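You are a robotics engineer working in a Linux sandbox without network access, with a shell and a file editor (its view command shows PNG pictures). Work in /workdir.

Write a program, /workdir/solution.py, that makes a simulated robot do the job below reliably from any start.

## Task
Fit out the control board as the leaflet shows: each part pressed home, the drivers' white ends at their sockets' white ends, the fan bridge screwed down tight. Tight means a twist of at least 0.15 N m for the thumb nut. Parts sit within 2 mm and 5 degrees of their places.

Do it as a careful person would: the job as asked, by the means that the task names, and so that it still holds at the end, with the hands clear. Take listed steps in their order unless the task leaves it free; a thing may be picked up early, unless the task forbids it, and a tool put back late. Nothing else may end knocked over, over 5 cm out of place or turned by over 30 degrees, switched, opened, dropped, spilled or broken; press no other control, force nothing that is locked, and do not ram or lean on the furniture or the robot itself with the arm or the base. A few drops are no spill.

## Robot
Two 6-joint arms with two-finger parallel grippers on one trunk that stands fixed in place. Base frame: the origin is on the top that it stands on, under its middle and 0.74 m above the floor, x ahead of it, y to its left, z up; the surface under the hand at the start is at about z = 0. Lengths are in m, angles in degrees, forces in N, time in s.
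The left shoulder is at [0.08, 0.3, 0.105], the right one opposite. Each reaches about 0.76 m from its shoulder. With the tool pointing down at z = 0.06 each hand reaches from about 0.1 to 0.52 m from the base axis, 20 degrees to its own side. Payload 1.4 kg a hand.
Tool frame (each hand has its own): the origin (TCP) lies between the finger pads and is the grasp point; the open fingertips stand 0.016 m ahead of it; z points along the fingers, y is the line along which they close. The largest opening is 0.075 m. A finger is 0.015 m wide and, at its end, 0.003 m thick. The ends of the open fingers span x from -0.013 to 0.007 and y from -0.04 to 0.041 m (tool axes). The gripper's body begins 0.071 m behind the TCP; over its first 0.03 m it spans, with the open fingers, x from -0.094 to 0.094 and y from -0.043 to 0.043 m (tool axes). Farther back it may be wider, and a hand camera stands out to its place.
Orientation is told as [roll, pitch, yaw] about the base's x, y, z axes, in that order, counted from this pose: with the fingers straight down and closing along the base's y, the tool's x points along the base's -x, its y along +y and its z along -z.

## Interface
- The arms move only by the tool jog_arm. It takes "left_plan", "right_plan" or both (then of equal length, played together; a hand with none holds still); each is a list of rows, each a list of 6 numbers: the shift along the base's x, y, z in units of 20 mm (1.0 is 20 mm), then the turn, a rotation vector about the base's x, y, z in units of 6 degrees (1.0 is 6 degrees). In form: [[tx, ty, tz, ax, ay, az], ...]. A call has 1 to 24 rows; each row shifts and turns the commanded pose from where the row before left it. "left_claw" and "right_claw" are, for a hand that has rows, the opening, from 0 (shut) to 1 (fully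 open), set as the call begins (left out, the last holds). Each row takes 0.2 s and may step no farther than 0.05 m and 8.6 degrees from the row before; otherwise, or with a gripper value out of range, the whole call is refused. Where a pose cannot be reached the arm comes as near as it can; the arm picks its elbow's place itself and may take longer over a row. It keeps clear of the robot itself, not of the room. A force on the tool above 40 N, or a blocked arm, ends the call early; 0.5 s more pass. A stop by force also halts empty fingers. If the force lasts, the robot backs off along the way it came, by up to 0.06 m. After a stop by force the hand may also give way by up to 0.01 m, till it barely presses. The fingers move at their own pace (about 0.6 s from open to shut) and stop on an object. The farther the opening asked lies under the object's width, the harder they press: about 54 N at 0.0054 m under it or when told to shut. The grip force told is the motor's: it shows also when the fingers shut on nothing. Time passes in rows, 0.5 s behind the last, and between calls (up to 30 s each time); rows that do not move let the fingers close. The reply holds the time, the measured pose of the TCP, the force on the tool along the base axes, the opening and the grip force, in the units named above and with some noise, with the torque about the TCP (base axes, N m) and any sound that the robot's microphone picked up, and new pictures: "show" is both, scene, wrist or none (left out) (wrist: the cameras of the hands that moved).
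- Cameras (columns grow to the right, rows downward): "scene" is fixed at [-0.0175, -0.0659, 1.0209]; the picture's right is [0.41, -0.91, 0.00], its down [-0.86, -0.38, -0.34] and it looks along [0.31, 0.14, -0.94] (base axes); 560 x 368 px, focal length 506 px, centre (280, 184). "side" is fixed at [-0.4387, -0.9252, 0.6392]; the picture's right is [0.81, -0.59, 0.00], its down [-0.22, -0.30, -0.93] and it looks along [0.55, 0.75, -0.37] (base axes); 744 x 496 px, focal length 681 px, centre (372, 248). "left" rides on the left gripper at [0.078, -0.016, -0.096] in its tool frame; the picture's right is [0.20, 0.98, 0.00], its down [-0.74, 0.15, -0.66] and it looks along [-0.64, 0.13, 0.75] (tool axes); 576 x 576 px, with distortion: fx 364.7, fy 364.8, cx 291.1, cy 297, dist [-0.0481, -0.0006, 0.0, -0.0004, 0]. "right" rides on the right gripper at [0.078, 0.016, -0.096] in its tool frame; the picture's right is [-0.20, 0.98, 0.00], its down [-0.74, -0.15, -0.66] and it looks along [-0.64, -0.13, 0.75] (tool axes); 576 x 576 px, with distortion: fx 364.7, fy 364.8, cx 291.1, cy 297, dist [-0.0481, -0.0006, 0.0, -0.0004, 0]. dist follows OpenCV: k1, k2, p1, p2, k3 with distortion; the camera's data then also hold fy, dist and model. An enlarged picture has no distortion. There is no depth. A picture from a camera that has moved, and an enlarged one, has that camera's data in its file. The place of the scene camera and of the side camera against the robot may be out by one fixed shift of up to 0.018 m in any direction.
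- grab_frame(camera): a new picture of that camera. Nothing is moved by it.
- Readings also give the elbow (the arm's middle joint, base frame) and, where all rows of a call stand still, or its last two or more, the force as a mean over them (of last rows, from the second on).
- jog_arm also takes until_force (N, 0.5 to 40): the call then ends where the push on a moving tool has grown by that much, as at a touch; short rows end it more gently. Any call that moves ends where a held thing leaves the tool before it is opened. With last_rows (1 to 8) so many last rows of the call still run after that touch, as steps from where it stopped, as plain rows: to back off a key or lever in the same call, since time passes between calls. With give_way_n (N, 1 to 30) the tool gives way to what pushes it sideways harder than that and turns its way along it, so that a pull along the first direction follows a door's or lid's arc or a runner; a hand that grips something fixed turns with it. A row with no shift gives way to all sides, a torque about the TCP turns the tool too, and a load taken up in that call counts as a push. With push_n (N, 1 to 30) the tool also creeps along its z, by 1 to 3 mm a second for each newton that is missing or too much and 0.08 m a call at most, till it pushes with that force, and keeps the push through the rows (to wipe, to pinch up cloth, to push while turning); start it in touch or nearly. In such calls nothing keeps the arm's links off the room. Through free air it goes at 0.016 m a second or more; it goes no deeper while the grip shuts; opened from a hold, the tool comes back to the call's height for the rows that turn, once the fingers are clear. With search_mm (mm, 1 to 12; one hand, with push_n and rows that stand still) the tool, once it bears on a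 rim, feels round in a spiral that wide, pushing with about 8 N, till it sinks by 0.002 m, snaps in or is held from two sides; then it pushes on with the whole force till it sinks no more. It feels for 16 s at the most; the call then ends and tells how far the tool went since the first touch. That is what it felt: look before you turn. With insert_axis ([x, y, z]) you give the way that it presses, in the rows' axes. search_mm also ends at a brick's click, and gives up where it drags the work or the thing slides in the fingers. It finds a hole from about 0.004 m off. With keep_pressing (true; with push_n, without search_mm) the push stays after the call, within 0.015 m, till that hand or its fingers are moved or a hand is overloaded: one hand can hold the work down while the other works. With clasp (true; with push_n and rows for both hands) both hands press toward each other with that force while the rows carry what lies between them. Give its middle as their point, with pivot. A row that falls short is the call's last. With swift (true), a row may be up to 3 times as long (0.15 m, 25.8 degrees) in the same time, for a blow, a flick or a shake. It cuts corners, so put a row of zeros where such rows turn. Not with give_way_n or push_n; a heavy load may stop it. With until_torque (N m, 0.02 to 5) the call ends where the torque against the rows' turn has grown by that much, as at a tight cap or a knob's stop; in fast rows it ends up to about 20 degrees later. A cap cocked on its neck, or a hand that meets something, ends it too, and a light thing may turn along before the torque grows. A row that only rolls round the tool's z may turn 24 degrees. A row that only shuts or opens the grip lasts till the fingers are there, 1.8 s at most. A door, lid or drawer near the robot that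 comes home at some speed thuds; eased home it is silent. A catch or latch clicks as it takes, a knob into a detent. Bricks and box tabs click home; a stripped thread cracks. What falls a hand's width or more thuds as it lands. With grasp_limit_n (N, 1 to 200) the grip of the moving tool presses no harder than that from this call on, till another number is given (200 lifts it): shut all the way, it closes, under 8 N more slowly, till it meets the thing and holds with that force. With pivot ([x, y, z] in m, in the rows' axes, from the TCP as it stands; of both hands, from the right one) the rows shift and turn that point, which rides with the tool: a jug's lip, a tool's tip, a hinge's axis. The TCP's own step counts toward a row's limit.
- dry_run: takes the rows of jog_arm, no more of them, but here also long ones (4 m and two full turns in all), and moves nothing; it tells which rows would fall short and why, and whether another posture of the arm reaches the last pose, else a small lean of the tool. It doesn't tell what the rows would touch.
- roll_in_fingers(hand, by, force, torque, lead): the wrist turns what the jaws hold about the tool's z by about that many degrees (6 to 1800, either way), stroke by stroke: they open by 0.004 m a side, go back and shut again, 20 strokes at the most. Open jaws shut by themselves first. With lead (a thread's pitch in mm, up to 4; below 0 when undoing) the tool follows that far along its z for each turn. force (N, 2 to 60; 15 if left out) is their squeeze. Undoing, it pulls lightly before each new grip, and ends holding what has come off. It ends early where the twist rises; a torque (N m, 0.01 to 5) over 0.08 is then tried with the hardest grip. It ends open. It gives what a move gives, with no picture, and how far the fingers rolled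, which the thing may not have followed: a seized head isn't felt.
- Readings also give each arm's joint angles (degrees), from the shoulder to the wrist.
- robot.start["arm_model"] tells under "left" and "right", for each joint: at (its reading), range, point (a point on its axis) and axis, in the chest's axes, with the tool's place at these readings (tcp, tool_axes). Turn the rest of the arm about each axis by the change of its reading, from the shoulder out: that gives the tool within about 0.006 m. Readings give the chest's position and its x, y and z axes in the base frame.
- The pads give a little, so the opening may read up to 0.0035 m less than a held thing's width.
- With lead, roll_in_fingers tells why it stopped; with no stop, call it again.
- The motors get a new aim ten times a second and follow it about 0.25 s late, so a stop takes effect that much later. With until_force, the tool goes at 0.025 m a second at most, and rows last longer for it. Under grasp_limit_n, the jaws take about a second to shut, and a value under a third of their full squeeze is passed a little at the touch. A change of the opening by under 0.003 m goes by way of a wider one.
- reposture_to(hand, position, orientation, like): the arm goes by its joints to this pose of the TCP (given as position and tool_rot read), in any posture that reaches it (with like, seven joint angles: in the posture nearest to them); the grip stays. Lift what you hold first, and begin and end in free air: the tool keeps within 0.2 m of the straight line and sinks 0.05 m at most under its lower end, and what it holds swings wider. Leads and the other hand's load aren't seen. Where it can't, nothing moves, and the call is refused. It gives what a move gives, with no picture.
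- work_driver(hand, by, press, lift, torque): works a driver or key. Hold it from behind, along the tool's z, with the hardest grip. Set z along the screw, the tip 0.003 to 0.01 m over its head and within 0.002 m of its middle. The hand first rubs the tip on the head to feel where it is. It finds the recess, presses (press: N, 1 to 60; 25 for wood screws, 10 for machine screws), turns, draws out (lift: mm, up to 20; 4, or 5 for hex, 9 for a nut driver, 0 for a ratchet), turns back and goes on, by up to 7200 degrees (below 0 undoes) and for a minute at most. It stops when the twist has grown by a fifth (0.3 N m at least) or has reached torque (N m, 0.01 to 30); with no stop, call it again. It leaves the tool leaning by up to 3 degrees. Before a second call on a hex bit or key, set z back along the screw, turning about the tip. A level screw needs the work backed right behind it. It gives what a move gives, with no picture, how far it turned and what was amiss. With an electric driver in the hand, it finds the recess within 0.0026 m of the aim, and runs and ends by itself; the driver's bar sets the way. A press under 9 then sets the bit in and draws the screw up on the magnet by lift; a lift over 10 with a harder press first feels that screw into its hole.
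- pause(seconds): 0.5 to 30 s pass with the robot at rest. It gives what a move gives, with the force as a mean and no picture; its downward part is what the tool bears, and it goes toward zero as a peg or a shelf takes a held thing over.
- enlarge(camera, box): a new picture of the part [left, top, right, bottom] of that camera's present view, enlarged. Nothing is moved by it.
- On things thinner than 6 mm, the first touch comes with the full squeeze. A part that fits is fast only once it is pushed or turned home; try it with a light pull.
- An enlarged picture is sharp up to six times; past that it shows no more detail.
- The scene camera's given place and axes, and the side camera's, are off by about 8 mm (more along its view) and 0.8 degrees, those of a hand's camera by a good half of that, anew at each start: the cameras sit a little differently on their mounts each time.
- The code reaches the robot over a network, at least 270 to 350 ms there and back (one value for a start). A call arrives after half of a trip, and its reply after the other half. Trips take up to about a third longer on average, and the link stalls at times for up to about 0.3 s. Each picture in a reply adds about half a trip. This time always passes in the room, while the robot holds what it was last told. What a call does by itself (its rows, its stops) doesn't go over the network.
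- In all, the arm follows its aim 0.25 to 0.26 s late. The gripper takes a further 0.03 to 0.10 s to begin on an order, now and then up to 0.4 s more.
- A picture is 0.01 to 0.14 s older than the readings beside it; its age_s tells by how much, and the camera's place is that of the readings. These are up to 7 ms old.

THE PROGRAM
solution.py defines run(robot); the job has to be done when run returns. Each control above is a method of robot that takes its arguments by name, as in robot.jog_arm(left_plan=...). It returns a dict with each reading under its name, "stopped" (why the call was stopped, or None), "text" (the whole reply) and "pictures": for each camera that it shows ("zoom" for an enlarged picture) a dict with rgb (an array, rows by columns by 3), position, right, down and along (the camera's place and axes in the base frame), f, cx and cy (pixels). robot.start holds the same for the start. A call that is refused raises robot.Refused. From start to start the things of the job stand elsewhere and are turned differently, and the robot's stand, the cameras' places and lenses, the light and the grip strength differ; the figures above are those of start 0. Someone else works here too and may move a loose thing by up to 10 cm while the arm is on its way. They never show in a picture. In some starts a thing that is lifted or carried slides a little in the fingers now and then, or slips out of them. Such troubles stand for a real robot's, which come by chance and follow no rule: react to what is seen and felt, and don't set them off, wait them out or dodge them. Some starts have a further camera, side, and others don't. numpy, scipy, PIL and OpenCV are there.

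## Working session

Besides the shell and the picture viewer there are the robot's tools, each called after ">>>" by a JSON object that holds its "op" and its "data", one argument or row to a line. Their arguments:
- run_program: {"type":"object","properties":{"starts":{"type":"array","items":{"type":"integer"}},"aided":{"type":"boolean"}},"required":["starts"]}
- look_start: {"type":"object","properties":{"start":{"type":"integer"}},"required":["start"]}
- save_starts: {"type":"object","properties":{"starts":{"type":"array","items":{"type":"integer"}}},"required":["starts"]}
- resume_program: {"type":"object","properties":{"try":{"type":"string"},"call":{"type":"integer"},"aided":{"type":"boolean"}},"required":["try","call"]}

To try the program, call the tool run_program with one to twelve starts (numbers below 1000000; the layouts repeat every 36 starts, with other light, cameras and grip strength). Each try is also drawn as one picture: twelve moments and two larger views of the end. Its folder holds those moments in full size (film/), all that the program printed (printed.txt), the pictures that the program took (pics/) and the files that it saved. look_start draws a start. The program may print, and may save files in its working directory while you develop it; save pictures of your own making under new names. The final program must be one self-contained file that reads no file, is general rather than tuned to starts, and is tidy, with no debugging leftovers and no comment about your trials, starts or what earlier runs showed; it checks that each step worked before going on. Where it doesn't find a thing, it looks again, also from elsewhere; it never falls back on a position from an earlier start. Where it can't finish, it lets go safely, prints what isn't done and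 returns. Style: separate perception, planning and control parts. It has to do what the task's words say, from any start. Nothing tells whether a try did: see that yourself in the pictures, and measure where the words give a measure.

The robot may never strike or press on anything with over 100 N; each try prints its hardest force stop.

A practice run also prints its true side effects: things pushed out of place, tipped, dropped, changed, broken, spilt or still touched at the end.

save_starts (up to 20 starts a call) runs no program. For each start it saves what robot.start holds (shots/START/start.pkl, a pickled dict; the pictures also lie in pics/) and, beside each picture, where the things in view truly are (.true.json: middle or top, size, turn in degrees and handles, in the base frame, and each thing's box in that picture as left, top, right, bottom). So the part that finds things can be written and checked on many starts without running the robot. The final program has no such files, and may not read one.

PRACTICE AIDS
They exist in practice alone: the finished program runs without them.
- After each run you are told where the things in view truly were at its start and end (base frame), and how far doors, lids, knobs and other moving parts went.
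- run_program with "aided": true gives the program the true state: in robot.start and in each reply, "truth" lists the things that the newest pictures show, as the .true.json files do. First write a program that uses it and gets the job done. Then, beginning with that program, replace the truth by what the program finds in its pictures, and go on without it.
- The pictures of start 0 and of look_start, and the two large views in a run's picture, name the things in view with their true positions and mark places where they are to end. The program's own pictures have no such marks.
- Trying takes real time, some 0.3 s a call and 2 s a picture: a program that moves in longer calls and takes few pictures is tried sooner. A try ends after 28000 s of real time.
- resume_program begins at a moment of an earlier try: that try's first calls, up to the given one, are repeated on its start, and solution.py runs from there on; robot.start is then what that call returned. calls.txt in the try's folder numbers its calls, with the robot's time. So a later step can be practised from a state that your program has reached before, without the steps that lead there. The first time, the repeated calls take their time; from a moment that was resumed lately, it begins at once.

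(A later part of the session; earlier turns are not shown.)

View /workdir/tmp/a.png

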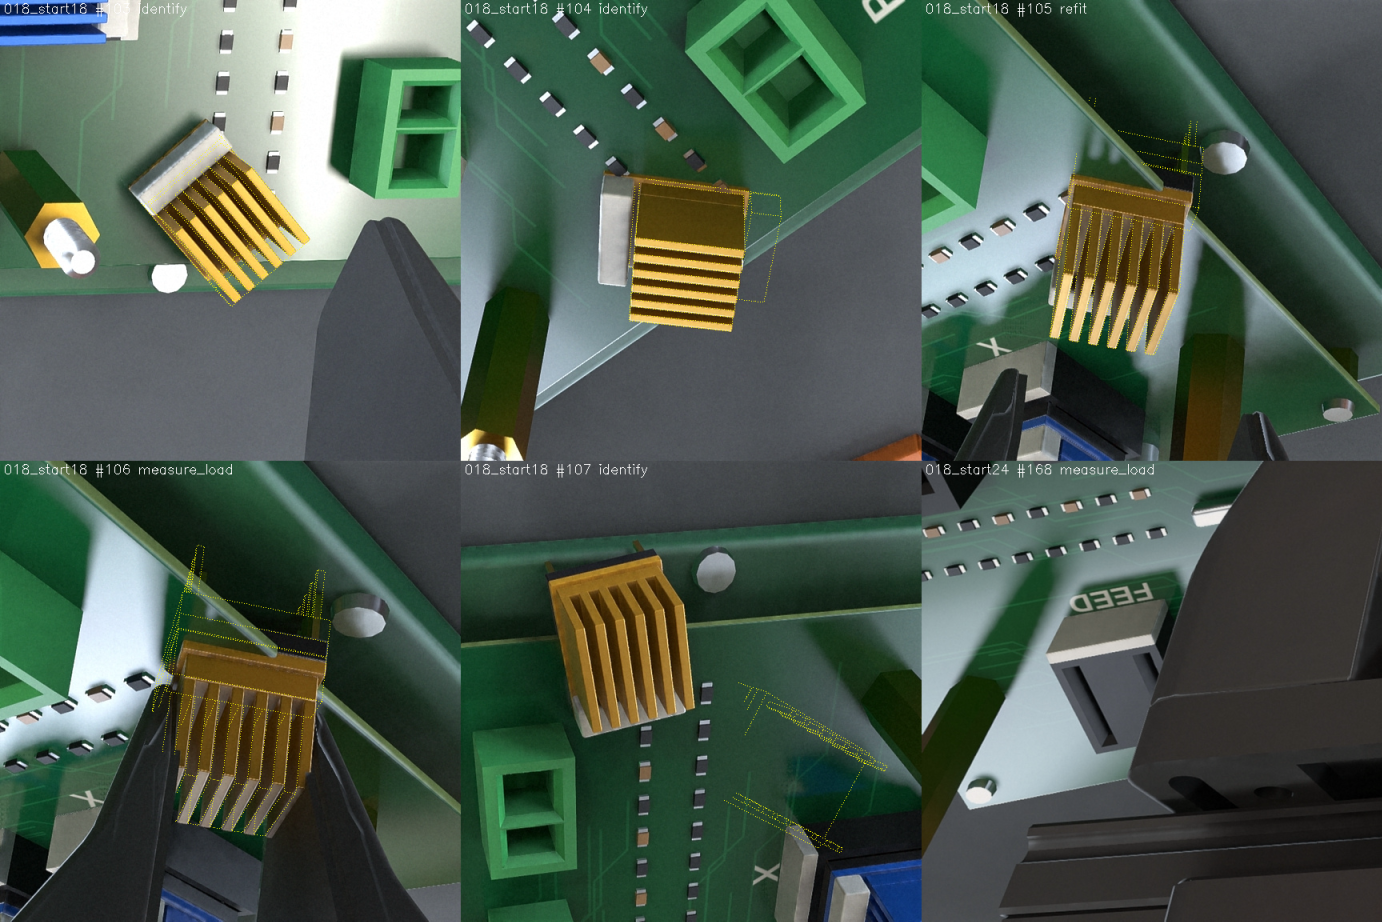

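```bash
cd /workdir; wc -l src/*.py dev/*.py; cat src/00_head.py src/10_geometry.py src/15_kinematics.py
```

```text
    20 src/00_head.py
   178 src/10_geometry.py
    74 src/15_kinematics.py
   184 src/20_models.py
   266 src/30_fit.py
   177 src/40_calibration.py
   108 src/45_parts.py
   228 src/46_bench.py
   192 src/50_space.py
   171 src/55_grasps.py
   255 src/60_control.py
   239 src/70_eyes.py
   256 src/74_hands.py
   142 src/80_job.py
    61 dev/ba.py
    16 dev/cmds.py
    26 dev/drift.py
    23 dev/e1.py
    43 dev/e2.py
     4 dev/e3.py
    25 dev/e4.py
    36 dev/e5.py
    14 dev/e6.py
    40 dev/env.py
    14 dev/fits.py
   137 dev/hooks.py
    74 dev/models0.py
    13 dev/mont.py
    11 dev/offline.py
   194 dev/old_70_job.py
    22 dev/p1.py
    30 dev/p2.py
    36 dev/p3.py
    17 dev/p4.py
    30 dev/p5.py
    26 dev/p6.py
    30 dev/p7.py
    15 dev/plotj.py
   129 dev/probe_lib.py
    24 dev/t1.py
    13 dev/t10.py
     5 dev/t11.py
    30 dev/t12.py
     7 dev/t13.py
    25 dev/t14.py
    13 dev/t15.py
    22 dev/t16.py
     8 dev/t17.py
    23 dev/t2.py
     9 dev/t20.py
     9 dev/t21.py
    14 dev/t22.py
    23 dev/t23.py
    21 dev/t24.py
     3 dev/t25.py
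    37 dev/t3.py
    13 dev/t30.py
    11 dev/t31.py
    10 dev/t4.py
    14 dev/t5.py
    62 dev/t6.py
     7 dev/t7.py
    18 dev/t8.py
    43 dev/t9.py
    12 dev/tile.py
    31 dev/truth.py
    27 dev/util.py
  4090 total
"""Fits out the control board: drivers, fuses, relay, plugs, fan bridge and thumb nuts.

Sections: geometry, models of the things, perception, planning, control, the job.
Lengths are in mm and angles in degrees; a pose is a 4 x 4 matrix.
"""
import itertools
import os
from contextlib import suppress
from copy import copy
from dataclasses import dataclass, replace
from functools import lru_cache

os.environ.setdefault("OPENBLAS_NUM_THREADS", "1")

import cv2
import numpy as np
from numpy.lib.stride_tricks import sliding_window_view
from scipy.spatial.transform import Rotation

cv2.setNumThreads(1)


# ======================================================================================
# Geometry
# ======================================================================================

EX, EY, EZ = np.eye(3)


def unit(v):
    return v / (np.linalg.norm(v, axis=-1, keepdims=True) + 1e-12)


def rot(vector):
    """Rotation matrix of a rotation vector in degrees."""
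    return cv2.Rodrigues(np.radians(np.asarray(vector, float)))[0]


def rotvec(matrix):
    return Rotation.from_matrix(matrix[:3, :3]).as_rotvec(degrees=True)


def angle_between(a, b):
    return float(np.degrees(np.arccos(np.clip(unit(a) @ unit(b), -1, 1))))


def rot_between(a, b):
    """The smallest rotation that takes direction a to direction b."""
    axis = np.cross(a, b)
    if np.linalg.norm(axis) < 1e-9:
        axis = np.cross(a, EY if abs(a[1]) < 0.9 else EX)
    return rot(unit(axis) * angle_between(a, b))


def pose(position=(0, 0, 0), rotation=None):
    out = np.eye(4)
    out[:3, 3] = position
    if rotation is not None:
        out[:3, :3] = rotation
    return out


def inv(T):
    return pose(-T[:3, :3].T @ T[:3, 3], T[:3, :3].T)


def apply(T, points):
    return np.asarray(points, float) @ T[:3, :3].T + T[:3, 3]


def shifted(T, offset):
    return pose(T[:3, 3] + offset, T[:3, :3])


def nudged(T, step):
    """T shifted by step[:3] and turned about its own origin by step[3:]."""
    return pose(T[:3, 3] + step[:3], rot(step[3:]) @ T[:3, :3])


def difference(A, B):
    """The step with which nudged(B, step) is A."""
    return np.r_[A[:3, 3] - B[:3, 3], rotvec(A[:3, :3] @ B[:3, :3].T)]


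def pose_gap(A, B):
    """Distance and angle between two poses."""
    step = difference(A, B)
    return float(np.linalg.norm(step[:3])), float(np.linalg.norm(step[3:]))


class Solid:
    """A convex prism: a polygon drawn out along one axis from lo to hi, where it may end smaller.

    Its edges are rounded by `radius`; a `decal` is a flat marking, of which only the outline
    shows; `fine` marks detail that is left out of coarse searches.
    """

    def __init__(self, polygon, axis, lo, hi, material, radius=0.0, decal=False, fine=False, ending=None):
        count = len(polygon)
        self.corners = np.zeros((2 * count, 3))
        self.corners[:, [k for k in range(3) if k != axis]] = np.r_[polygon, polygon if ending is None else ending]
        self.corners[:, axis] = np.repeat([lo, hi], count)
        first, last = self.corners[:count], self.corners[count:]
        sides = unit(np.cross(np.roll(first, -1, axis=0) - first, last - first))
        sides *= np.sign(np.sum(sides * (first - self.corners.mean(0)), axis=1))[:, None]
        self.normals = np.r_[sides, np.outer([-1, 1], np.eye(3)[axis] * np.sign(hi - lo))]
        self.offsets = (self.normals @ self.corners.T).max(axis=1)
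        # An edge is: two corners, two faces, and whether the surface is smooth across it.
        self.edges = [(count + i, count + (i + 1) % count, i, count + 1, 0) for i in range(count)]
        if not decal:
            self.edges += [(i, (i + 1) % count, i, count, 0) for i in range(count)]
            self.edges += [(i, count + i, (i - 1) % count, i, int(count > 8)) for i in range(count)]
        self.material, self.radius, self.decal, self.fine = material, radius, decal, fine


def rectangle(u, v, width, height):
    return [(u + a * width / 2, v + b * height / 2) for a, b in ((-1, -1), (1, -1), (1, 1), (-1, 1))]


def circle(u, v, diameter, sides=16, phase=0.0):
    angles = np.radians(phase) + np.arange(sides) * 2 * np.pi / sides
    return np.c_[u + diameter / 2 * np.cos(angles), v + diameter / 2 * np.sin(angles)]


def block(x, y, width, depth, bottom, top, material, **options):
    return Solid(rectangle(x, y, width, depth), 2, bottom, top, material, **options)


def marking(polygon, axis, level, outward, material, **options):
    return Solid(polygon, axis, level, level + 0.03 * outward, material, decal=True, **options)


class Shape:
    """A rigid thing made of solids, ready for casting rays and for tracing its edges.

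    A `crispness` under 1 stands for edges that are ragged or faint even in a good picture.
    """

    def __init__(self, solids, crispness=1.0):
        self.solids, self.crispness = solids, crispness
        most = max(len(s.normals) for s in solids)
        self.faces_each = most
        self.normals = np.zeros((len(solids), most, 3))
        self.offsets = np.ones((len(solids), most))
        ends, faces, flags = [], [], []
        for i, s in enumerate(solids):
            self.normals[i, :len(s.normals)] = s.normals
            self.offsets[i, :len(s.normals)] = s.offsets
            edges = np.array(s.edges)
            ends.append(s.corners[edges[:, :2]])
            faces.append(edges[:, 2:4] + i * most)
            flags.append(np.c_[edges[:, 4], np.tile([s.radius, s.decal, s.fine], (len(edges), 1))])
        self.ends, self.edge_faces, flags = (np.concatenate(v) for v in (ends, faces, flags))
        self.smooth, self.decal, self.fine = (flags[:, k] > 0 for k in (0, 2, 3))
        self.radius = flags[:, 1]
        self.face_normals = self.normals.reshape(-1, 3)
        self.face_offsets = self.offsets.ravel()
        self.face_materials = np.repeat([MATERIAL_INDEX[s.material] for s in solids], most)
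        self.lo = np.array([s.corners.min(0) for s in solids])
        self.hi = np.array([s.corners.max(0) for s in solids])
        pick = np.array(list(itertools.product((False, True), repeat=3)))
        self.boxes = np.where(pick, self.hi[:, None], self.lo[:, None])
        self.corners = np.concatenate([s.corners for s in solids if not s.decal])
        self.centre = (self.lo.min(0) + self.hi.max(0)) / 2
        self.reach = np.linalg.norm(self.corners - self.centre, axis=1).max()

    def cast(self, in_camera, slopes):
        """First face (-1: none) and its depth on each ray (x/z, y/z) of the camera."""
        face, depth = np.full(len(slopes), -1), np.full(len(slopes), np.inf)
        boxes = apply(in_camera, self.boxes)
        flat = boxes[..., :2] / np.maximum(boxes[..., 2:], 1.0)
        lo, hi = flat.min(1), flat.max(1)
        x, y = slopes[:, :1], slopes[:, 1:]
        ray, solid = np.nonzero((x > lo[:, 0]) & (x < hi[:, 0]) & (y > lo[:, 1]) & (y < hi[:, 1]))
        if not len(ray):
            return face, depth
        eye = inv(in_camera)[:3, 3]
        directions = np.c_[slopes, np.ones(len(slopes))] @ in_camera[:3, :3]
        rate = np.einsum("pfk,pk->pf", self.normals[solid], directions[ray]) + 1e-12
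        reach = (self.offsets - self.normals @ eye)[solid] / rate
        entries = np.where(rate < 0, reach, -np.inf)
        first, near = entries.argmax(1), entries.max(1)
        hits = np.flatnonzero((near > 0) & (near < np.where(rate > 0, reach, np.inf).min(1)))
        hits = hits[np.argsort(-near[hits])]
        face[ray[hits]] = solid[hits] * self.faces_each + first[hits]
        depth[ray[hits]] = near[hits]
        return face, depth

    def edge_points(self, edge, share, eye):
        """Points on edges as seen from the eye; rounded edges lie a little inside."""
        start, end = self.ends[edge, 0], self.ends[edge, 1]
        points = start + (end - start) * share[:, None]
        normals = self.face_normals[self.edge_faces[edge]]
        both = normals.sum(1)
        grazing = unit(np.cross(end - start, points - eye))
        grazing *= np.sign(np.sum(grazing * both, axis=1))[:, None]
        crease = (np.einsum("pfk,pk->pf", normals, eye - points) > 0).all(1)
        return points + self.radius[edge, None] * (np.where(crease[:, None], unit(both), grazing) - both)


class Kinematics:
    """The six joints of one arm in closed form."""

    def __init__(self, model, chest):
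        moving = [i for i, (lo, hi) in enumerate(model["range"]) if hi - lo > 5]
        self.at, self.range = np.array(model["at"])[moving], np.array(model["range"])[moving]
        self.points = (np.array(model["point"])[moving] + chest) * 1000
        self.axes = unit(np.array(model["axis"], float)[moving])
        self.tool = pose((np.array(model["tcp"]) + chest) * 1000, Rotation.from_matrix(np.array(model["tool_axes"]).T).as_matrix())
        P, A = self.points, self.axes
        wrist = P[4] + A[4] * ((P[5] - P[4]) @ A[4])
        self.wrist = apply(inv(self.tool), wrist)
        self.base = np.array([P[0, 0], P[0, 1], P[1, 2]])
        self.shoulder = np.linalg.norm((P[1] - P[0])[:2])
        self.upper, self.fore, self.hand = (np.linalg.norm(v) for v in (P[2] - P[1], P[3] - P[2], wrist - P[3]))
        raw = self._angles(self.tool)
        side = np.array([-np.sin(raw[0]), np.cos(raw[0]), 0])
        self.sign = np.sign([A[0, 2], *(A[1:4] @ side), A[4] @ np.cross(side, EZ), A[5] @ self.tool[:3, 2]])
        self.zero = self.at - self.sign * np.degrees(raw)

    def _angles(self, tools):
        R = tools[..., :3, :3]
        wrist = tools[..., :3, 3] + R @ self.wrist - self.base
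        heading = np.arctan2(wrist[..., 1], wrist[..., 0])
        out = np.stack([np.cos(heading), np.sin(heading), 0 * heading], -1)
        along = R[..., 2]
        lean = np.arcsin(np.clip(along[..., 1] * out[..., 0] - along[..., 0] * out[..., 1], -1, 1))
        dip = np.arctan2(-along[..., 2], np.sum(along * out, -1))
        dip = np.where(dip < -np.pi / 2, dip + 2 * np.pi, dip)
        r = np.sum(wrist * out, -1) - self.shoulder - self.hand * np.cos(dip)
        h = wrist[..., 2] + self.hand * np.sin(dip)
        fold = (r * r + h * h - self.upper ** 2 - self.fore ** 2) / (2 * self.upper * self.fore)
        elbow = np.arccos(np.where(np.abs(fold) <= 1, fold, np.nan))
        shoulder = -np.arctan2(h, r) - np.arctan2(self.fore * np.sin(elbow), self.upper + self.fore * fold)
        up = out * np.sin(dip)[..., None] + EZ * np.cos(dip)[..., None]
        roll = np.arctan2(np.sum(up * R[..., 1], -1), -np.sum(up * R[..., 0], -1))
        return np.stack([heading, shoulder, elbow, dip - shoulder - elbow, lean, roll], -1)

    def joints(self, tools):
        """Joint angles for one tool pose or a stack of them; nan where out of reach."""
        return self.zero + self.sign * np.degrees(self._angles(tools))

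    def margin(self, q):
        """Degrees that the joints keep from their limits (negative: out of reach)."""
        return np.nan_to_num(np.minimum(q - self.range[:, 0], self.range[:, 1] - q).min(-1), nan=-99.0)

    def chain(self, q):
        """A point on each joint's axis, each axis, and the tool pose."""
        T, points, axes = np.eye(4), [], []
        for point, axis, angle in zip(self.points, self.axes, q - self.at):
            points.append(apply(T, point))
            axes.append(T[:3, :3] @ axis)
            turn = rot(axis * angle)
            T = T @ pose(point - turn @ point, turn)
        return np.array(points), np.array(axes), T @ self.tool

    def forward(self, q):
        return self.chain(q)[2]

    def jacobian(self, q, point):
        """Shift of a point that rides with the tool, and the tool's turn, per degree of each joint."""
        points, axes, _ = self.chain(q)
        return np.r_[np.radians(np.cross(axes, point - points)).T, axes.T]

    def limbs(self, tools):
        """Shoulder, elbow, forearm's end, wrist and wrist motor for a stack of tool poses."""
        heading, shoulder, elbow, bend = np.moveaxis(self._angles(tools)[..., :4, None], -2, 0)
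        out = np.cos(heading) * EX + np.sin(heading) * EY
        dips = [shoulder, shoulder + elbow, shoulder + elbow + bend, shoulder + elbow + bend - np.pi / 2]
        links = [length * (out * np.cos(dip) - EZ * np.sin(dip))
                 for length, dip in zip((self.upper, self.fore, self.hand, 45.0), dips)]
        return np.cumsum(np.stack([self.base + self.shoulder * out] + links, -2), axis=-2)
```

```bash
cd /workdir; cat src/20_models.py src/30_fit.py
```

```text
# ======================================================================================
# Models of the things
# ======================================================================================
# A part's frame has its origin in the plane on which it sits when home, z up, -y to the front.
# The board's frame has its origin on the printed face, x to the right and y to the back.

MATERIALS = {  # colour, rank of brightness
    "ground": ((100, 103, 110), 2), "black": ((45, 45, 47), 1), "slot": ((12, 12, 12), -1),
    "white": ((225, 225, 218), 4), "metal": ((185, 187, 190), 3), "brass": ((170, 130, 45), 2),
    "blue": ((30, 75, 175), 2), "gold": ((200, 135, 30), 2), "sky": ((40, 125, 205), 2),
    "red": ((210, 35, 35), 2), "yellow": ((230, 170, 25), 3), "green": ((60, 150, 75), 3),
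    "orange": ((230, 110, 30), 3), "pcb": ((25, 105, 55), 2), "tan": ((200, 150, 90), 3),
    "pink": ((232, 150, 165), 3),
}
MATERIAL_INDEX = {name: i for i, name in enumerate(MATERIALS)}
HUES = unit(np.array([colour for colour, _ in MATERIALS.values()], float))
SHADE_RANK = np.array([rank for _, rank in MATERIALS.values()])

BOARD_HEIGHT = 15.6
DRIVER_X, PLUG_X, FUSE_X, RELAY_X, POST_X = (-45, -15, 15, 45), (-68, -36), (-3, 30), 66, (-76, 76)
BACK_ROW, FRONT_ROW = 30, -28
POST_TOP, STUD_TOP, PLATE = 31, 43, 4


def blade(middle, width, length, bevel=1.0):
    half = width / 2
    side = [(half, 0), (half, bevel - length), (half - 0.8 * bevel, -length)]
    return [(middle + u, v) for u, v in side] + [(middle - u, v) for u, v in side[::-1]]


def lettering(lines, level, width):
    """Strokes of print along polylines."""
    strokes = []
    for line in lines:
        for a, b in zip(np.array(line[:-1]), np.array(line[1:])):
            aside = unit(b - a)[::-1] * [width / 2, -width / 2]
            strokes.append(marking([a - aside, b - aside, b + aside, a + aside], 2, level, 1, "black", fine=True))
    return strokes


def driver_solids(colour):
    solids = [block(0, 0, 15.2, 20.4, 0, 2.45, "black"), block(0, 0, 15.2, 20.4, 2.45, 4.05, colour),
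              block(0, -8.05, 15.2, 4.3, 4.05, 9, "white", radius=0.3), block(0, 2.3, 14, 14.6, 4.05, 7, colour)]
    solids += [block((k - 2.5) * 2.55, 2.3, 1.25, 14.6, 7, 17, colour, fine=0 < k < 5) for k in range(6)]
    return solids + [block(x, (k - 3.5) * 2.54, 0.75, 0.75, -6, 0, "brass", fine=0 < k < 7)
                     for x in (-6.35, 6.35) for k in range(8)]


def plug_solids():
    solids = [block(0, 0, 17.1, 11.9, 0, 15, "green", radius=0.5)]
    solids += [Solid(blade(x, width, 7.9), 1, -3.45, 3.45, "green") for x, width in ((-3.66, 6.5), (4.38, 4.5))]
    for x in (-3.8, 3.8):
        solids += [marking(rectangle(x, 1, 4.55, 5.1), 2, 15, 1, "black"),
                   Solid(circle(x, 9.05, 4.3), 1, -5.95, -6.45, "metal"),
                   marking(rectangle(x, 9.05, 4.1, 0.8), 1, -6.45, -1, "black", fine=True)]
    return solids


def relay_solids():
    two = np.array([(-4.55, 2.4), (-4.1, 3.0), (-3.3, 3.0), (-2.85, 2.3), (-4.6, 0.25), (-2.45, 0.25)])
    nought = circle(-1.0, -2.65, 2.0, 8, 22.5) * [0.92, 1.5] + [-0.1, 1.32]
    text = [two + [0, 1.05], two + [0, -4.3], np.r_[nought, nought[:1]],
            [(-0.4, 1.05), (-0.4, 4.3), (-2.0, 1.95), (0.35, 1.95)], [(2.1, 4.35), (3.35, 1.1), (4.6, 4.35)],
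            [(2.1, -4.3), (3.35, -1.0), (4.6, -4.3)], [(2.6, -3.2), (4.1, -3.2)]]
    return ([block(0, 0, 22.6, 15.2, 0, 25.1, "yellow", radius=0.9)] + lettering(text, 25.2, 0.6)
            + [Solid(blade(0, 6.4, 9, 1.2), 0, x - 0.4, x + 0.4, "metal") for x in (-8, 2.4, 7.4)])


def fuse_solids(colour):
    solids = [block(0, 0, 18.55, 4.2, 0, 10.3, colour, radius=0.4), block(0, 0, 19.1, 4.9, 10.3, 12.4, colour, radius=0.4)]
    return solids + [Solid(blade(x, 5.3, 6.5), 1, -0.35, 0.35, "metal") for x in (-4.65, 4.65)]


def nut_solids():
    return [Solid(circle(0, 0, 11.6, 24), 2, 0, 10.4, "metal"), Solid(circle(0, 0, 22.9, 32), 2, 10.4, 21.2, "metal"),
            marking(circle(0, 0, 21.1, 32), 2, 22, 1, "white"), marking(circle(0, 0, 5.9), 2, 22.03, 1, "black")]


def bridge_solids():
    solids = [block(0, 0, 172, 44.2, 0, PLATE + 0.2, "orange", radius=0.5)]
    for side in (-1, 1):
        x = 24 * side
        solids += [marking(circle(76 * side, 0, 6.6), 2, PLATE + 0.2, 1, "black"), block(x, 0, 39.7, 39.7, PLATE, 14, "black"),
                   marking(circle(x, 0, 17.1, 24), 2, 14, 1, "white")]
        solids += [marking(circle(x + a, b, 4.5, 12), 2, 14.3, 1, "metal", fine=True) for a in (-16, 16) for b in (-16, 16)]
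    return solids


def board_solids():
    def socket(x, y, width, depth, height, material, holes, inside="slot"):
        return [block(x, y, width, depth, 0, height, material)] + [
            marking(rectangle(x + at, y, *size), 2, height, 1, inside, fine=True) for at, *size in holes]

    solids = [block(0, 3, 180, 114.6, -1.6, 0, "pcb"), block(0, 3, 196, 124, -BOARD_HEIGHT, 6 - BOARD_HEIGHT, "pcb", radius=2)]
    for x in DRIVER_X:
        solids += socket(x, BACK_ROW, 18.9, 24, 8.5, "black", [(-6.35, 3.1, 20.85), (6.35, 3.1, 20.85)])
        solids += [block(x, BACK_ROW - 13.27, 18.9, 2.55, 0, 8.45, "white"), Solid(circle(x, 54, 6.35), 2, 0, 7.5, "metal", radius=0.4)]
    for x in PLUG_X:
        solids += socket(x, FRONT_ROW, 18.9, 12.9, 10, "green", [(-3.66, 8.6, 9.1), (4.44, 6.6, 9.1)], "pcb")
    for x in FUSE_X:
        solids += socket(x, FRONT_ROW, 21.3, 7.3, 10, "black", [(-4.65, 7.7, 3.3), (4.65, 7.7, 3.3)])
    solids += socket(RELAY_X, FRONT_ROW, 24.1, 16.9, 11, "black", [(x, 3.3, 8.9) for x in (-8, 2.4, 7.4)])
    for x in POST_X:
        solids += [Solid(circle(x, BACK_ROW, 10, 6, 30), 2, 0, POST_TOP, "brass"),
                   Solid(circle(x, BACK_ROW, 5.05), 2, POST_TOP, STUD_TOP - 1.1, "metal"),
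                   marking(circle(x, BACK_ROW, 3.1), 2, STUD_TOP, 1, "white"), marking(circle(np.sign(x) * 94.1, 3, 6), 2, -8, 1, "metal")]
        solids += [marking(circle(np.sign(x) * 85, y, 5), 2, 1.6, 1, "metal") for y in (-49, 55)]
    for first, count in ((-80, 11), (32, 9)):
        for k, y in itertools.product(range(count), (0, -9)):
            solids += [block(first + 6 * k, y, 3.4, 1.7, 0, 0.63, "metal", fine=True),
                       marking(rectangle(first + 6 * k, y, 2.14, 1.7), 2, 0.63, 1, "tan" if y and k % 2 == 0 else "black", fine=True)]
    return solids + [block(0, -3, 14, 14, 0, 1.3, "black"), block(0, -3, 17, 12.2, 0, 0.6, "metal"),
                     block(0, -3, 12.2, 17, 0, 0.6, "metal"), block(18.1, -3, 10.3, 4, 0, 2.9, "metal", radius=1)]


def stand_solids():
    solids = [block(0, 0, 140, 96, 0, 5, "metal", radius=1)]
    for x, y, width, depth, top in ((-46, 24, 27, 16.5, 16), (0, 24, 24.3, 10.3, 13.5), (46, 24, 24.3, 10.3, 13.5),
                                    (-26, -24, 23, 16.5, 15), (26, -24, 23, 16.5, 15)):
        solids += [block(x, y, width, depth, 5, top, "metal"), marking(rectangle(x, y, width - 8, depth - 8), 2, top, 1, "black")]
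    return solids


@dataclass(eq=False)
class Kind:
    """A sort of part.

    Each of its `holds` is a pair of faces for the fingers: the heading of the line across them, their
    distance apart, their length, and their lower and upper edges. `pins` is how far the part goes into
    its place, `turns` are the turns about z that leave it the same, `rests` the axes that may point
    up when it is set down, and `leans` the angles from straight above at which it may be gripped.
    `leeway` tells how closely it has to be lined up with its place: shift, tilt and turn.
    """
    name: str
    shape: Shape
    colour: str
    holds: tuple
    pins: float
    turns: tuple = (0,)
    rests: tuple = (EZ, EX, -EX, EY, -EY)
    leans: range = range(-180, 180, 5)
    leeway: tuple = (0.3, 1.6, 1.2)


BLUE_DRIVER, GOLD_DRIVER = (Kind(f"{colour} driver", Shape(driver_solids(colour)), colour,
                                 ((0, 15.2, 19, 0, 14), (90, 20.4, 15, 0, 9)), 6) for colour in ("blue", "gold"))
BLUE_FUSE, RED_FUSE = (Kind(f"{name} fuse", Shape(fuse_solids(colour)), colour, ((0, 19.1, 4.6, 0, 12.4), (90, 4.9, 18, 0, 12.4)),
                            6.5, (0, 180), (EY, -EY)) for name, colour in (("blue", "sky"), ("red", "red")))
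RELAY = Kind("relay", Shape(relay_solids()), "yellow", ((0, 22.6, 14, 0, 25), (90, 15.2, 21, 0, 25)), 9)
PLUG = Kind("plug", Shape(plug_solids()), "green", ((0, 17.1, 11.5, 0, 15), (90, 12.4, 16, 0, 15)), 7.9)
BRIDGE = Kind("fan bridge", Shape(bridge_solids()), "orange", ((90, 44.2, 30, 0, 6),), STUD_TOP - POST_TOP,
              (0, 180), (EZ,), range(-30, 31, 5), (0.55, 0.8, 0.35))
NUT = Kind("thumb nut", Shape(nut_solids(), 0.72), None, ((90, 22.8, 4, 10.5, 21.5),), STUD_TOP - POST_TOP - PLATE,
           tuple(range(0, 360, 15)), (EZ,), range(-24, 25, 8), (0.3, 1.6, 9))
SMALL_KINDS = (BLUE_DRIVER, GOLD_DRIVER, RELAY, PLUG, BLUE_FUSE, RED_FUSE, NUT)
BOARD, STAND, PAD = Shape(board_solids()), Shape(stand_solids()), Shape([block(0, 0, 124, 96, 0, 5, "pink", radius=1)])

# The leaflet's steps in their order: what goes where on the board.
STEPS = (
    [(f"driver {name}", kind, (x, BACK_ROW, 8.5)) for name, kind, x in
     zip(("X", "Y", "Z", "FEED"), 3 * [BLUE_DRIVER] + [GOLD_DRIVER], DRIVER_X)],
    [("15 A fuse", BLUE_FUSE, (FUSE_X[0], FRONT_ROW, 10)), ("10 A fuse", RED_FUSE, (FUSE_X[1], FRONT_ROW, 10))],
    [("relay", RELAY, (RELAY_X, FRONT_ROW, 11))] + [(f"{name} plug", PLUG, (x, FRONT_ROW, 10)) for name, x in zip(("BED", "HEAD"), PLUG_X)],
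    [("fan bridge", BRIDGE, (0, BACK_ROW, POST_TOP))],
    [(f"{name} nut", NUT, (x, BACK_ROW, POST_TOP + PLATE)) for name, x in zip(("left", "right"), POST_X)],
)

# Sections of a finger in the tool's frame: z, back and front x, inner and outer y beyond half the opening.
FINGER = np.array([(16, -6.1, 4.5, 0, 1.8), (14.5, -6.3, 6.2, 0, 2.65), (3.15, -16.9, 5.7, 0.1, 5.06),
                   (-10.7, -28.8, 5.8, 0.75, 7.44), (-27, -44.1, 7.4, 1.8, 12.2), (-47, -76, 7.3, 3.0, 20.5),
                   (-52, -94, 7.3, 3.2, 21.8), (-69, -94, 7.3, 3.2, 21.8)])
FULL_OPENING = 75.0


@lru_cache(maxsize=None)
def gripper_shape(opening):
    solids = [block(-44, 0, 100, 90, -90, -69, "black")]
    for side in (-1, 1):
        sections = [[(x, side * (opening / 2 + y)) for x, y in ((back, inner), (front, inner), (front, outer), (back, outer))]
                    for _, back, front, inner, outer in FINGER]
        solids += [Solid(sections[i], 2, FINGER[i, 0], FINGER[i + 1, 0], "black", ending=sections[i + 1]) for i in range(len(FINGER) - 1)]
    return Shape(solids)


# ======================================================================================
# Perception: pictures and fitting shapes to them
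# ======================================================================================

COLOUR_WEIGHT = 0.3


class View:
    """An undistorted picture and the pose of the camera that took it."""

    def __init__(self, picture, camera):
        self.rgb = picture["rgb"].astype(np.float32)
        self.f, self.centre = float(picture["f"]), np.array([picture["cx"], picture["cy"]], float) - 0.5
        self.camera = camera
        self.size = np.array(self.rgb.shape[1::-1])
        self._blurred = {}

    def blurred(self, sigma):
        if sigma not in self._blurred:
            self._blurred[sigma] = cv2.GaussianBlur(self.rgb, (0, 0), sigma)
        return self._blurred[sigma]

    def pixels(self, points):
        local = apply(inv(self.camera), points)
        return self.centre + self.f * local[..., :2] / np.maximum(local[..., 2:], 1.0)

    def depth(self, point):
        return float(apply(inv(self.camera), point)[2])

    def slopes(self, pixels):
        return (pixels - self.centre) / self.f

    def rays(self, pixels):
        slopes = self.slopes(np.asarray(pixels, float))
        return np.concatenate([slopes, np.ones_like(slopes[..., :1])], -1) @ self.camera[:3, :3].T

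    def on_level(self, pixels, height):
        rays = self.rays(pixels)
        return self.camera[:3, 3] + rays * (height - self.camera[2, 3]) / np.minimum(rays[..., 2:], -1e-3)

    def contains(self, pixels, margin=0.0):
        return np.all((pixels >= margin) & (pixels <= self.size - 1 - margin), axis=-1)

    def hidden(self, pixels, depths, blockers):
        """Which pixels show one of the blockers (shape, pose) in front of these depths."""
        out = np.zeros(len(pixels), bool)
        for shape, where in blockers:
            out |= shape.cast(inv(self.camera) @ where, self.slopes(pixels))[1] < depths
        return out


def camera_pose(picture):
    axes = np.column_stack([picture[k] for k in ("right", "down", "along")])
    return pose(np.array(picture["position"]) * 1000, Rotation.from_matrix(axes).as_matrix())


def sample(image, pixels):
    pixels = pixels.astype(np.float32)
    return cv2.remap(image, pixels[..., 0], pixels[..., 1], cv2.INTER_LINEAR, borderMode=cv2.BORDER_REPLICATE)


class Outline:
    """Points on the edges of a shape that a view shows, and the materials on either side."""

    def __init__(self, view, shape, where, spacing, blockers=(), coarse=False):
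        in_camera = inv(view.camera) @ where
        eye = inv(in_camera)[:3, 3]
        facing = (shape.face_normals @ eye > shape.face_offsets)[shape.edge_faces]
        shown = np.where(shape.smooth, facing[:, 0] != facing[:, 1], facing.any(1))
        shown = np.where(shape.decal, facing[:, 1], shown) & ~(shape.fine & coarse)
        ends = view.pixels(apply(where, shape.ends))
        shown &= (ends.max(1) > 0).all(1) & (ends.min(1) < view.size).all(1)
        along = ends[:, 1] - ends[:, 0]
        wanted = np.minimum(np.linalg.norm(along, axis=1), 2000) * shown / spacing
        counts = np.diff(np.floor(np.r_[0, np.cumsum(wanted)] + 0.5)).astype(int)
        edge = np.repeat(np.arange(len(counts)), counts)
        share = (np.arange(len(edge)) - np.repeat(np.cumsum(counts) - counts, counts) + 0.5) / counts[edge]
        points = shape.edge_points(edge, share, eye)
        pixels = view.pixels(apply(where, points))
        inside = view.contains(pixels, 3)
        edge, share, points, pixels = edge[inside], share[inside], points[inside], pixels[inside]
        depths = apply(in_camera, points)[:, 2]
        normals = unit(along[edge][:, ::-1] * [1, -1])
        aside = normals * (0.5 + 0.5 * shape.radius[edge] * view.f / depths)[:, None]
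        face, depth = shape.cast(in_camera, view.slopes(np.concatenate([pixels - aside, pixels + aside])))
        face, depth = face.reshape(2, -1), depth.reshape(2, -1)
        own = (face // shape.faces_each == shape.edge_faces[edge, 0] // shape.faces_each) & (face >= 0)
        keep = own.any(0) & (own | (depth > depths - 0.6)).all(0)
        materials = np.where(face >= 0, shape.face_materials[face], 0)
        parallel = np.sum(shape.face_normals[face[0]] * shape.face_normals[face[1]], axis=1) > 0.9
        keep &= ~((materials[0] == materials[1]) & parallel)
        keep[keep] = ~view.hidden(pixels[keep], depths[keep] - 0.5, blockers)
        self.edge, self.share, self.points = edge[keep], share[keep], points[keep]
        self.pixels, self.normals, self.materials = pixels[keep], normals[keep], materials[:, keep]

    def __len__(self):
        return len(self.edge)

    def responses(self, view, span, step):
        """How much the picture looks like each edge at offsets across it, and its plain slope."""
        offsets = np.arange(-span - 3, span + 4) * step
        spots = self.pixels[:, None] + self.normals[:, None] * offsets[:, None]
        along = (self.normals[:, ::-1] * [1, -1])[:, None] * 1.5 * step
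        image = view.blurred(0.7 * step)
        colour = (sample(image, spots - along) + sample(image, spots) + sample(image, spots + along)) / 3
        slope = (colour[:, 4:-2] - colour[:, 2:-4])
        mean = (colour[:, :-6] + colour[:, 6:] + colour[:, 3:-3]) / 3
        level = np.linalg.norm(mean, axis=2) + 60
        hue = unit(mean + 4)
        shade = np.sum(slope * hue, axis=2)
        tint = slope - shade[..., None] * hue
        before, after = self.materials
        order = np.sign(SHADE_RANK[after] - SHADE_RANK[before]) * (np.abs(SHADE_RANK[after] - SHADE_RANK[before]) > 1)
        change = HUES[after] - HUES[before]
        change = unit(change) * (np.linalg.norm(change, axis=1, keepdims=True) > 0.12)
        shade = np.where(order[:, None] == 0, np.abs(shade), np.maximum(shade * order[:, None], -0.25 * shade * order[:, None]))
        tinted = np.einsum("pok,pk->po", tint, change)
        tinted = np.where(change.any(1)[:, None], tinted, 0.5 * np.linalg.norm(tint, axis=2))
        return np.maximum(shade + 2.0 * tinted, 0) / level, np.linalg.norm(slope, axis=2)

    def candidates(self, view, span, step, count=3):
        """Offsets in pixels of the likeliest edges near each point, and their strengths (0 to 1)."""
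        response, slope = self.responses(view, span + 1, step)
        peaks = (slope[:, 1:-1] >= slope[:, :-2]) & (slope[:, 1:-1] > slope[:, 2:])
        strength = response[:, 1:-1] * peaks
        best = np.argsort(-strength, axis=1)[:, :count]
        left, middle, right = (np.take_along_axis(slope, best + k, 1) for k in range(3))
        offsets = best - span + np.clip(0.5 * (right - left) / np.maximum(2 * middle - left - right, 1e-6), -0.5, 0.5)
        strength = np.take_along_axis(strength, best, 1) ** 2
        return offsets * step, strength / (strength + 0.07 ** 2)

    def jacobian(self, view, where):
        """Pixels across each edge per mm of shift and per degree of turn of the shape."""
        lever = self.points @ where[:3, :3].T
        local = apply(inv(view.camera), lever + where[:3, 3])
        sideways = np.sum(self.normals * local[:, :2], axis=1) / local[:, 2]
        gradient = (np.c_[self.normals, -sideways] * view.f / local[:, 2:]) @ view.camera[:3, :3].T
        return np.c_[gradient, np.radians(np.cross(lever, gradient))]


@dataclass
class Fit:
    """A fitted pose, its information matrix, and how well the picture bears it out."""
    pose: np.ndarray
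    information: np.ndarray
    support: float = 0.0
    evidence: float = 0.0
    points: int = 0

    def spread(self):
        return np.sqrt(np.diag(np.linalg.inv(self.information)))


def belief(shift, turn):
    """Information matrix of a pose that is known to within so many mm and degrees."""
    return np.diag(np.r_[np.broadcast_to(shift, 3), np.broadcast_to(turn, 3)] ** -2.0)


def fit_shape(view, shape, start, prior, reach=1.5, blockers=(), expected=None, quick=False):
    """Moves a shape from its start pose till its edges lie on the picture's, up to `reach` mm away."""
    expected = start if expected is None else expected
    scale = view.f / max(view.depth(apply(start, shape.centre)), 60.0)
    ranges = [max(reach * scale, 3.0)]
    while ranges[-1] > 4.0:
        ranges.append(ranges[-1] / (2.5 if quick else 2.0))
    where, information = start, prior
    for search in ranges + ([] if quick else [2.5]):
        step = max(1, int(round(search / 7)))
        outline = Outline(view, shape, where, 7.0 if quick or step > 1 else 4.0, blockers, coarse=search > 1.2 * scale)
        if len(outline) < 12:
            return Fit(where, prior)
        offsets, strengths = outline.candidates(view, int(np.ceil(search / step)), step)
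        J = outline.jacobian(view, where)
        bias, move = difference(expected, where), np.zeros(6)
        for width in np.maximum(search * np.array([0.6, 0.45, 0.35, 0.25, 0.2]), 0.6):
            misses = offsets - (J @ move)[:, None]
            weights = strengths * np.exp(-0.5 * (misses / width) ** 2)
            total = weights.sum(1)
            target = (weights * offsets).sum(1) / (total + 1e-9)
            weight = total / (total + 0.25) / (4 * width) ** 2
            information = J.T @ (J * weight[:, None]) + prior
            move = np.linalg.solve(information, J.T @ (weight * target) + prior @ bias)
        where = nudged(where, move)
    misses = offsets - (J @ move)[:, None]
    found = np.minimum((strengths * np.exp(-0.5 * (misses / 1.2) ** 2)).max(1) / shape.crispness, 1.1)
    contrast = outline.materials[0] != outline.materials[1]
    length = (7.0 if quick else 4.0) / scale
    evidence = length * np.sum(found - np.where(contrast, 0.45, 0.2))
    return Fit(where, information, float(found[contrast].mean()) if contrast.any() else 0.0, evidence, len(outline))


def likeness(rgb, material):
    """How much each colour looks like the material, whatever its shading (0 to 1)."""
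    colour = np.float32(MATERIALS[material][0])
    tint, wanted = rgb - rgb.mean(-1, keepdims=True), colour - colour.mean()
    strength = np.linalg.norm(tint, axis=-1)
    off_hue = np.degrees(np.arccos(np.clip(tint @ unit(wanted) / (strength + 1e-3), -1, 1)))
    saturation = strength / (np.linalg.norm(rgb, axis=-1) + 25) / (np.linalg.norm(wanted) / np.linalg.norm(colour))
    return np.clip((24 - off_hue) / 10, 0, 1) * np.clip((saturation - 0.35) / 0.2, 0, 1)


def covered(view, shape, where, spacing):
    """Pixels on a grid that the shape covers, their materials and their depths."""
    corners = view.pixels(apply(where, shape.corners))
    lo, hi = np.maximum(corners.min(0), 0), np.minimum(corners.max(0), view.size - 1)
    grid = np.stack(np.meshgrid(*(np.arange(np.ceil(a / spacing), b / spacing) for a, b in zip(lo, hi))), -1)
    grid = grid.reshape(-1, 2) * spacing
    face, depth = shape.cast(inv(view.camera) @ where, view.slopes(grid))
    return grid[face >= 0], shape.face_materials[face[face >= 0]], depth[face >= 0]


def colour_evidence(view, kind, where, blockers=()):
    """Area in mm2 of the picture whose colour speaks for the part being there, less that against."""
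    if kind.colour is None:
        return 0.0
    scale = view.f / view.depth(apply(where, kind.shape.centre))
    pixels, materials, depths = covered(view, kind.shape, where, 0.6 * scale)
    seen = ~view.hidden(pixels, depths, blockers)
    if not seen.any():
        return 0.0
    alike = likeness(sample(view.blurred(0.7), pixels[None, seen])[0], kind.colour)
    body = materials[seen] == MATERIAL_INDEX[kind.colour]
    return 0.36 * float(np.sum(np.where(body, 1.3 * alike - 0.3, 0.3 - 0.8 * alike)))


def search_shape(view, shape, colour, centre, rotations, radius, blockers=(), keep=8):
    """Slides a shape, in each rotation, over the picture round a point; the best poses first."""
    depth, grain = view.depth(centre), max(shape.reach / 45, 1.0)
    zoom = min(2.0 / grain * depth / view.f, 1.0)
    slide, half = int(radius * zoom * view.f / depth), int((radius + shape.reach * 1.2 + 3) * zoom * view.f / depth)
    corner = view.pixels(centre) - half / zoom
    grid = np.stack(np.meshgrid(*2 * [np.arange(2 * half + 1)]), -1) / zoom + corner
    image = sample(view.blurred(round(max(0.45 / zoom, 0.5), 1)), grid)
    in_front = [blocker for blocker in blockers if blocker[0] not in (BOARD, STAND, PAD)]
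    usable = view.contains(grid) & ~view.hidden(grid.reshape(-1, 2), depth + 10, in_front).reshape(grid.shape[:2])
    level = np.linalg.norm(cv2.blur(image, (5, 5)), axis=2) + 60
    dx, dy = (cv2.Sobel(image, cv2.CV_32F, a, 1 - a) / 4 for a in (1, 0))
    angles = np.radians(np.arange(8) * 22.5)
    slopes = np.array([np.linalg.norm(dx * np.cos(a) + dy * np.sin(a), axis=2) / level for a in angles], np.float32)
    slopes = np.maximum(slopes - 0.7 * np.roll(slopes, 4, axis=0), 0) ** 2
    maps = [cv2.GaussianBlur(cv2.dilate(s / (s + 0.1 ** 2), np.ones((2, 2))), (0, 0), 0.8) - 0.3 for s in slopes]
    alike = likeness(image, colour) if colour else np.full(usable.shape, 0.375)
    maps = np.array(maps + [1.3 * alike - 0.3, 0.3 - 0.8 * alike], np.float32) * usable
    windows = sliding_window_view(maps, (2 * slide + 1, 2 * slide + 1), axis=(1, 2))
    found, pitch = [], 1.5 * grain * view.f / depth
    for rotation in rotations:
        where = pose(centre - rotation @ shape.centre, rotation)
        outline = Outline(view, shape, where, pitch, coarse=True)
        inner, materials, _ = covered(view, shape, where, pitch if colour else 99)
        direction = np.round(np.degrees(np.arctan2(outline.normals[:, 1], outline.normals[:, 0])) / 22.5).astype(int) % 8
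        layer = np.r_[direction, np.where(materials == MATERIAL_INDEX.get(colour), 8, 9)]
        weights = np.r_[np.where(outline.materials[0] == outline.materials[1], 0.8, 1.5), np.full(len(inner), 2.25 * COLOUR_WEIGHT)]
        spots = np.round((np.concatenate([outline.pixels, inner]) - corner) * zoom).astype(int) - slide
        spots = np.clip(spots, 0, windows.shape[1] - 1)
        score = np.tensordot(np.float32(weights), windows[layer, spots[:, 1], spots[:, 0]], 1)
        row, column = np.unravel_index(score.argmax(), score.shape)
        shift = view.camera[:3, :2] @ (np.array([column, row]) - slide) / zoom * depth / view.f
        found.append((float(score.max()), shifted(where, shift)))
    found.sort(key=lambda item: -item[0])
    best = []
    for _, where in found:
        if len(best) < keep and all(pose_gap(where, other)[1] > 25 for other in best):
            best.append(where)
    return best
```

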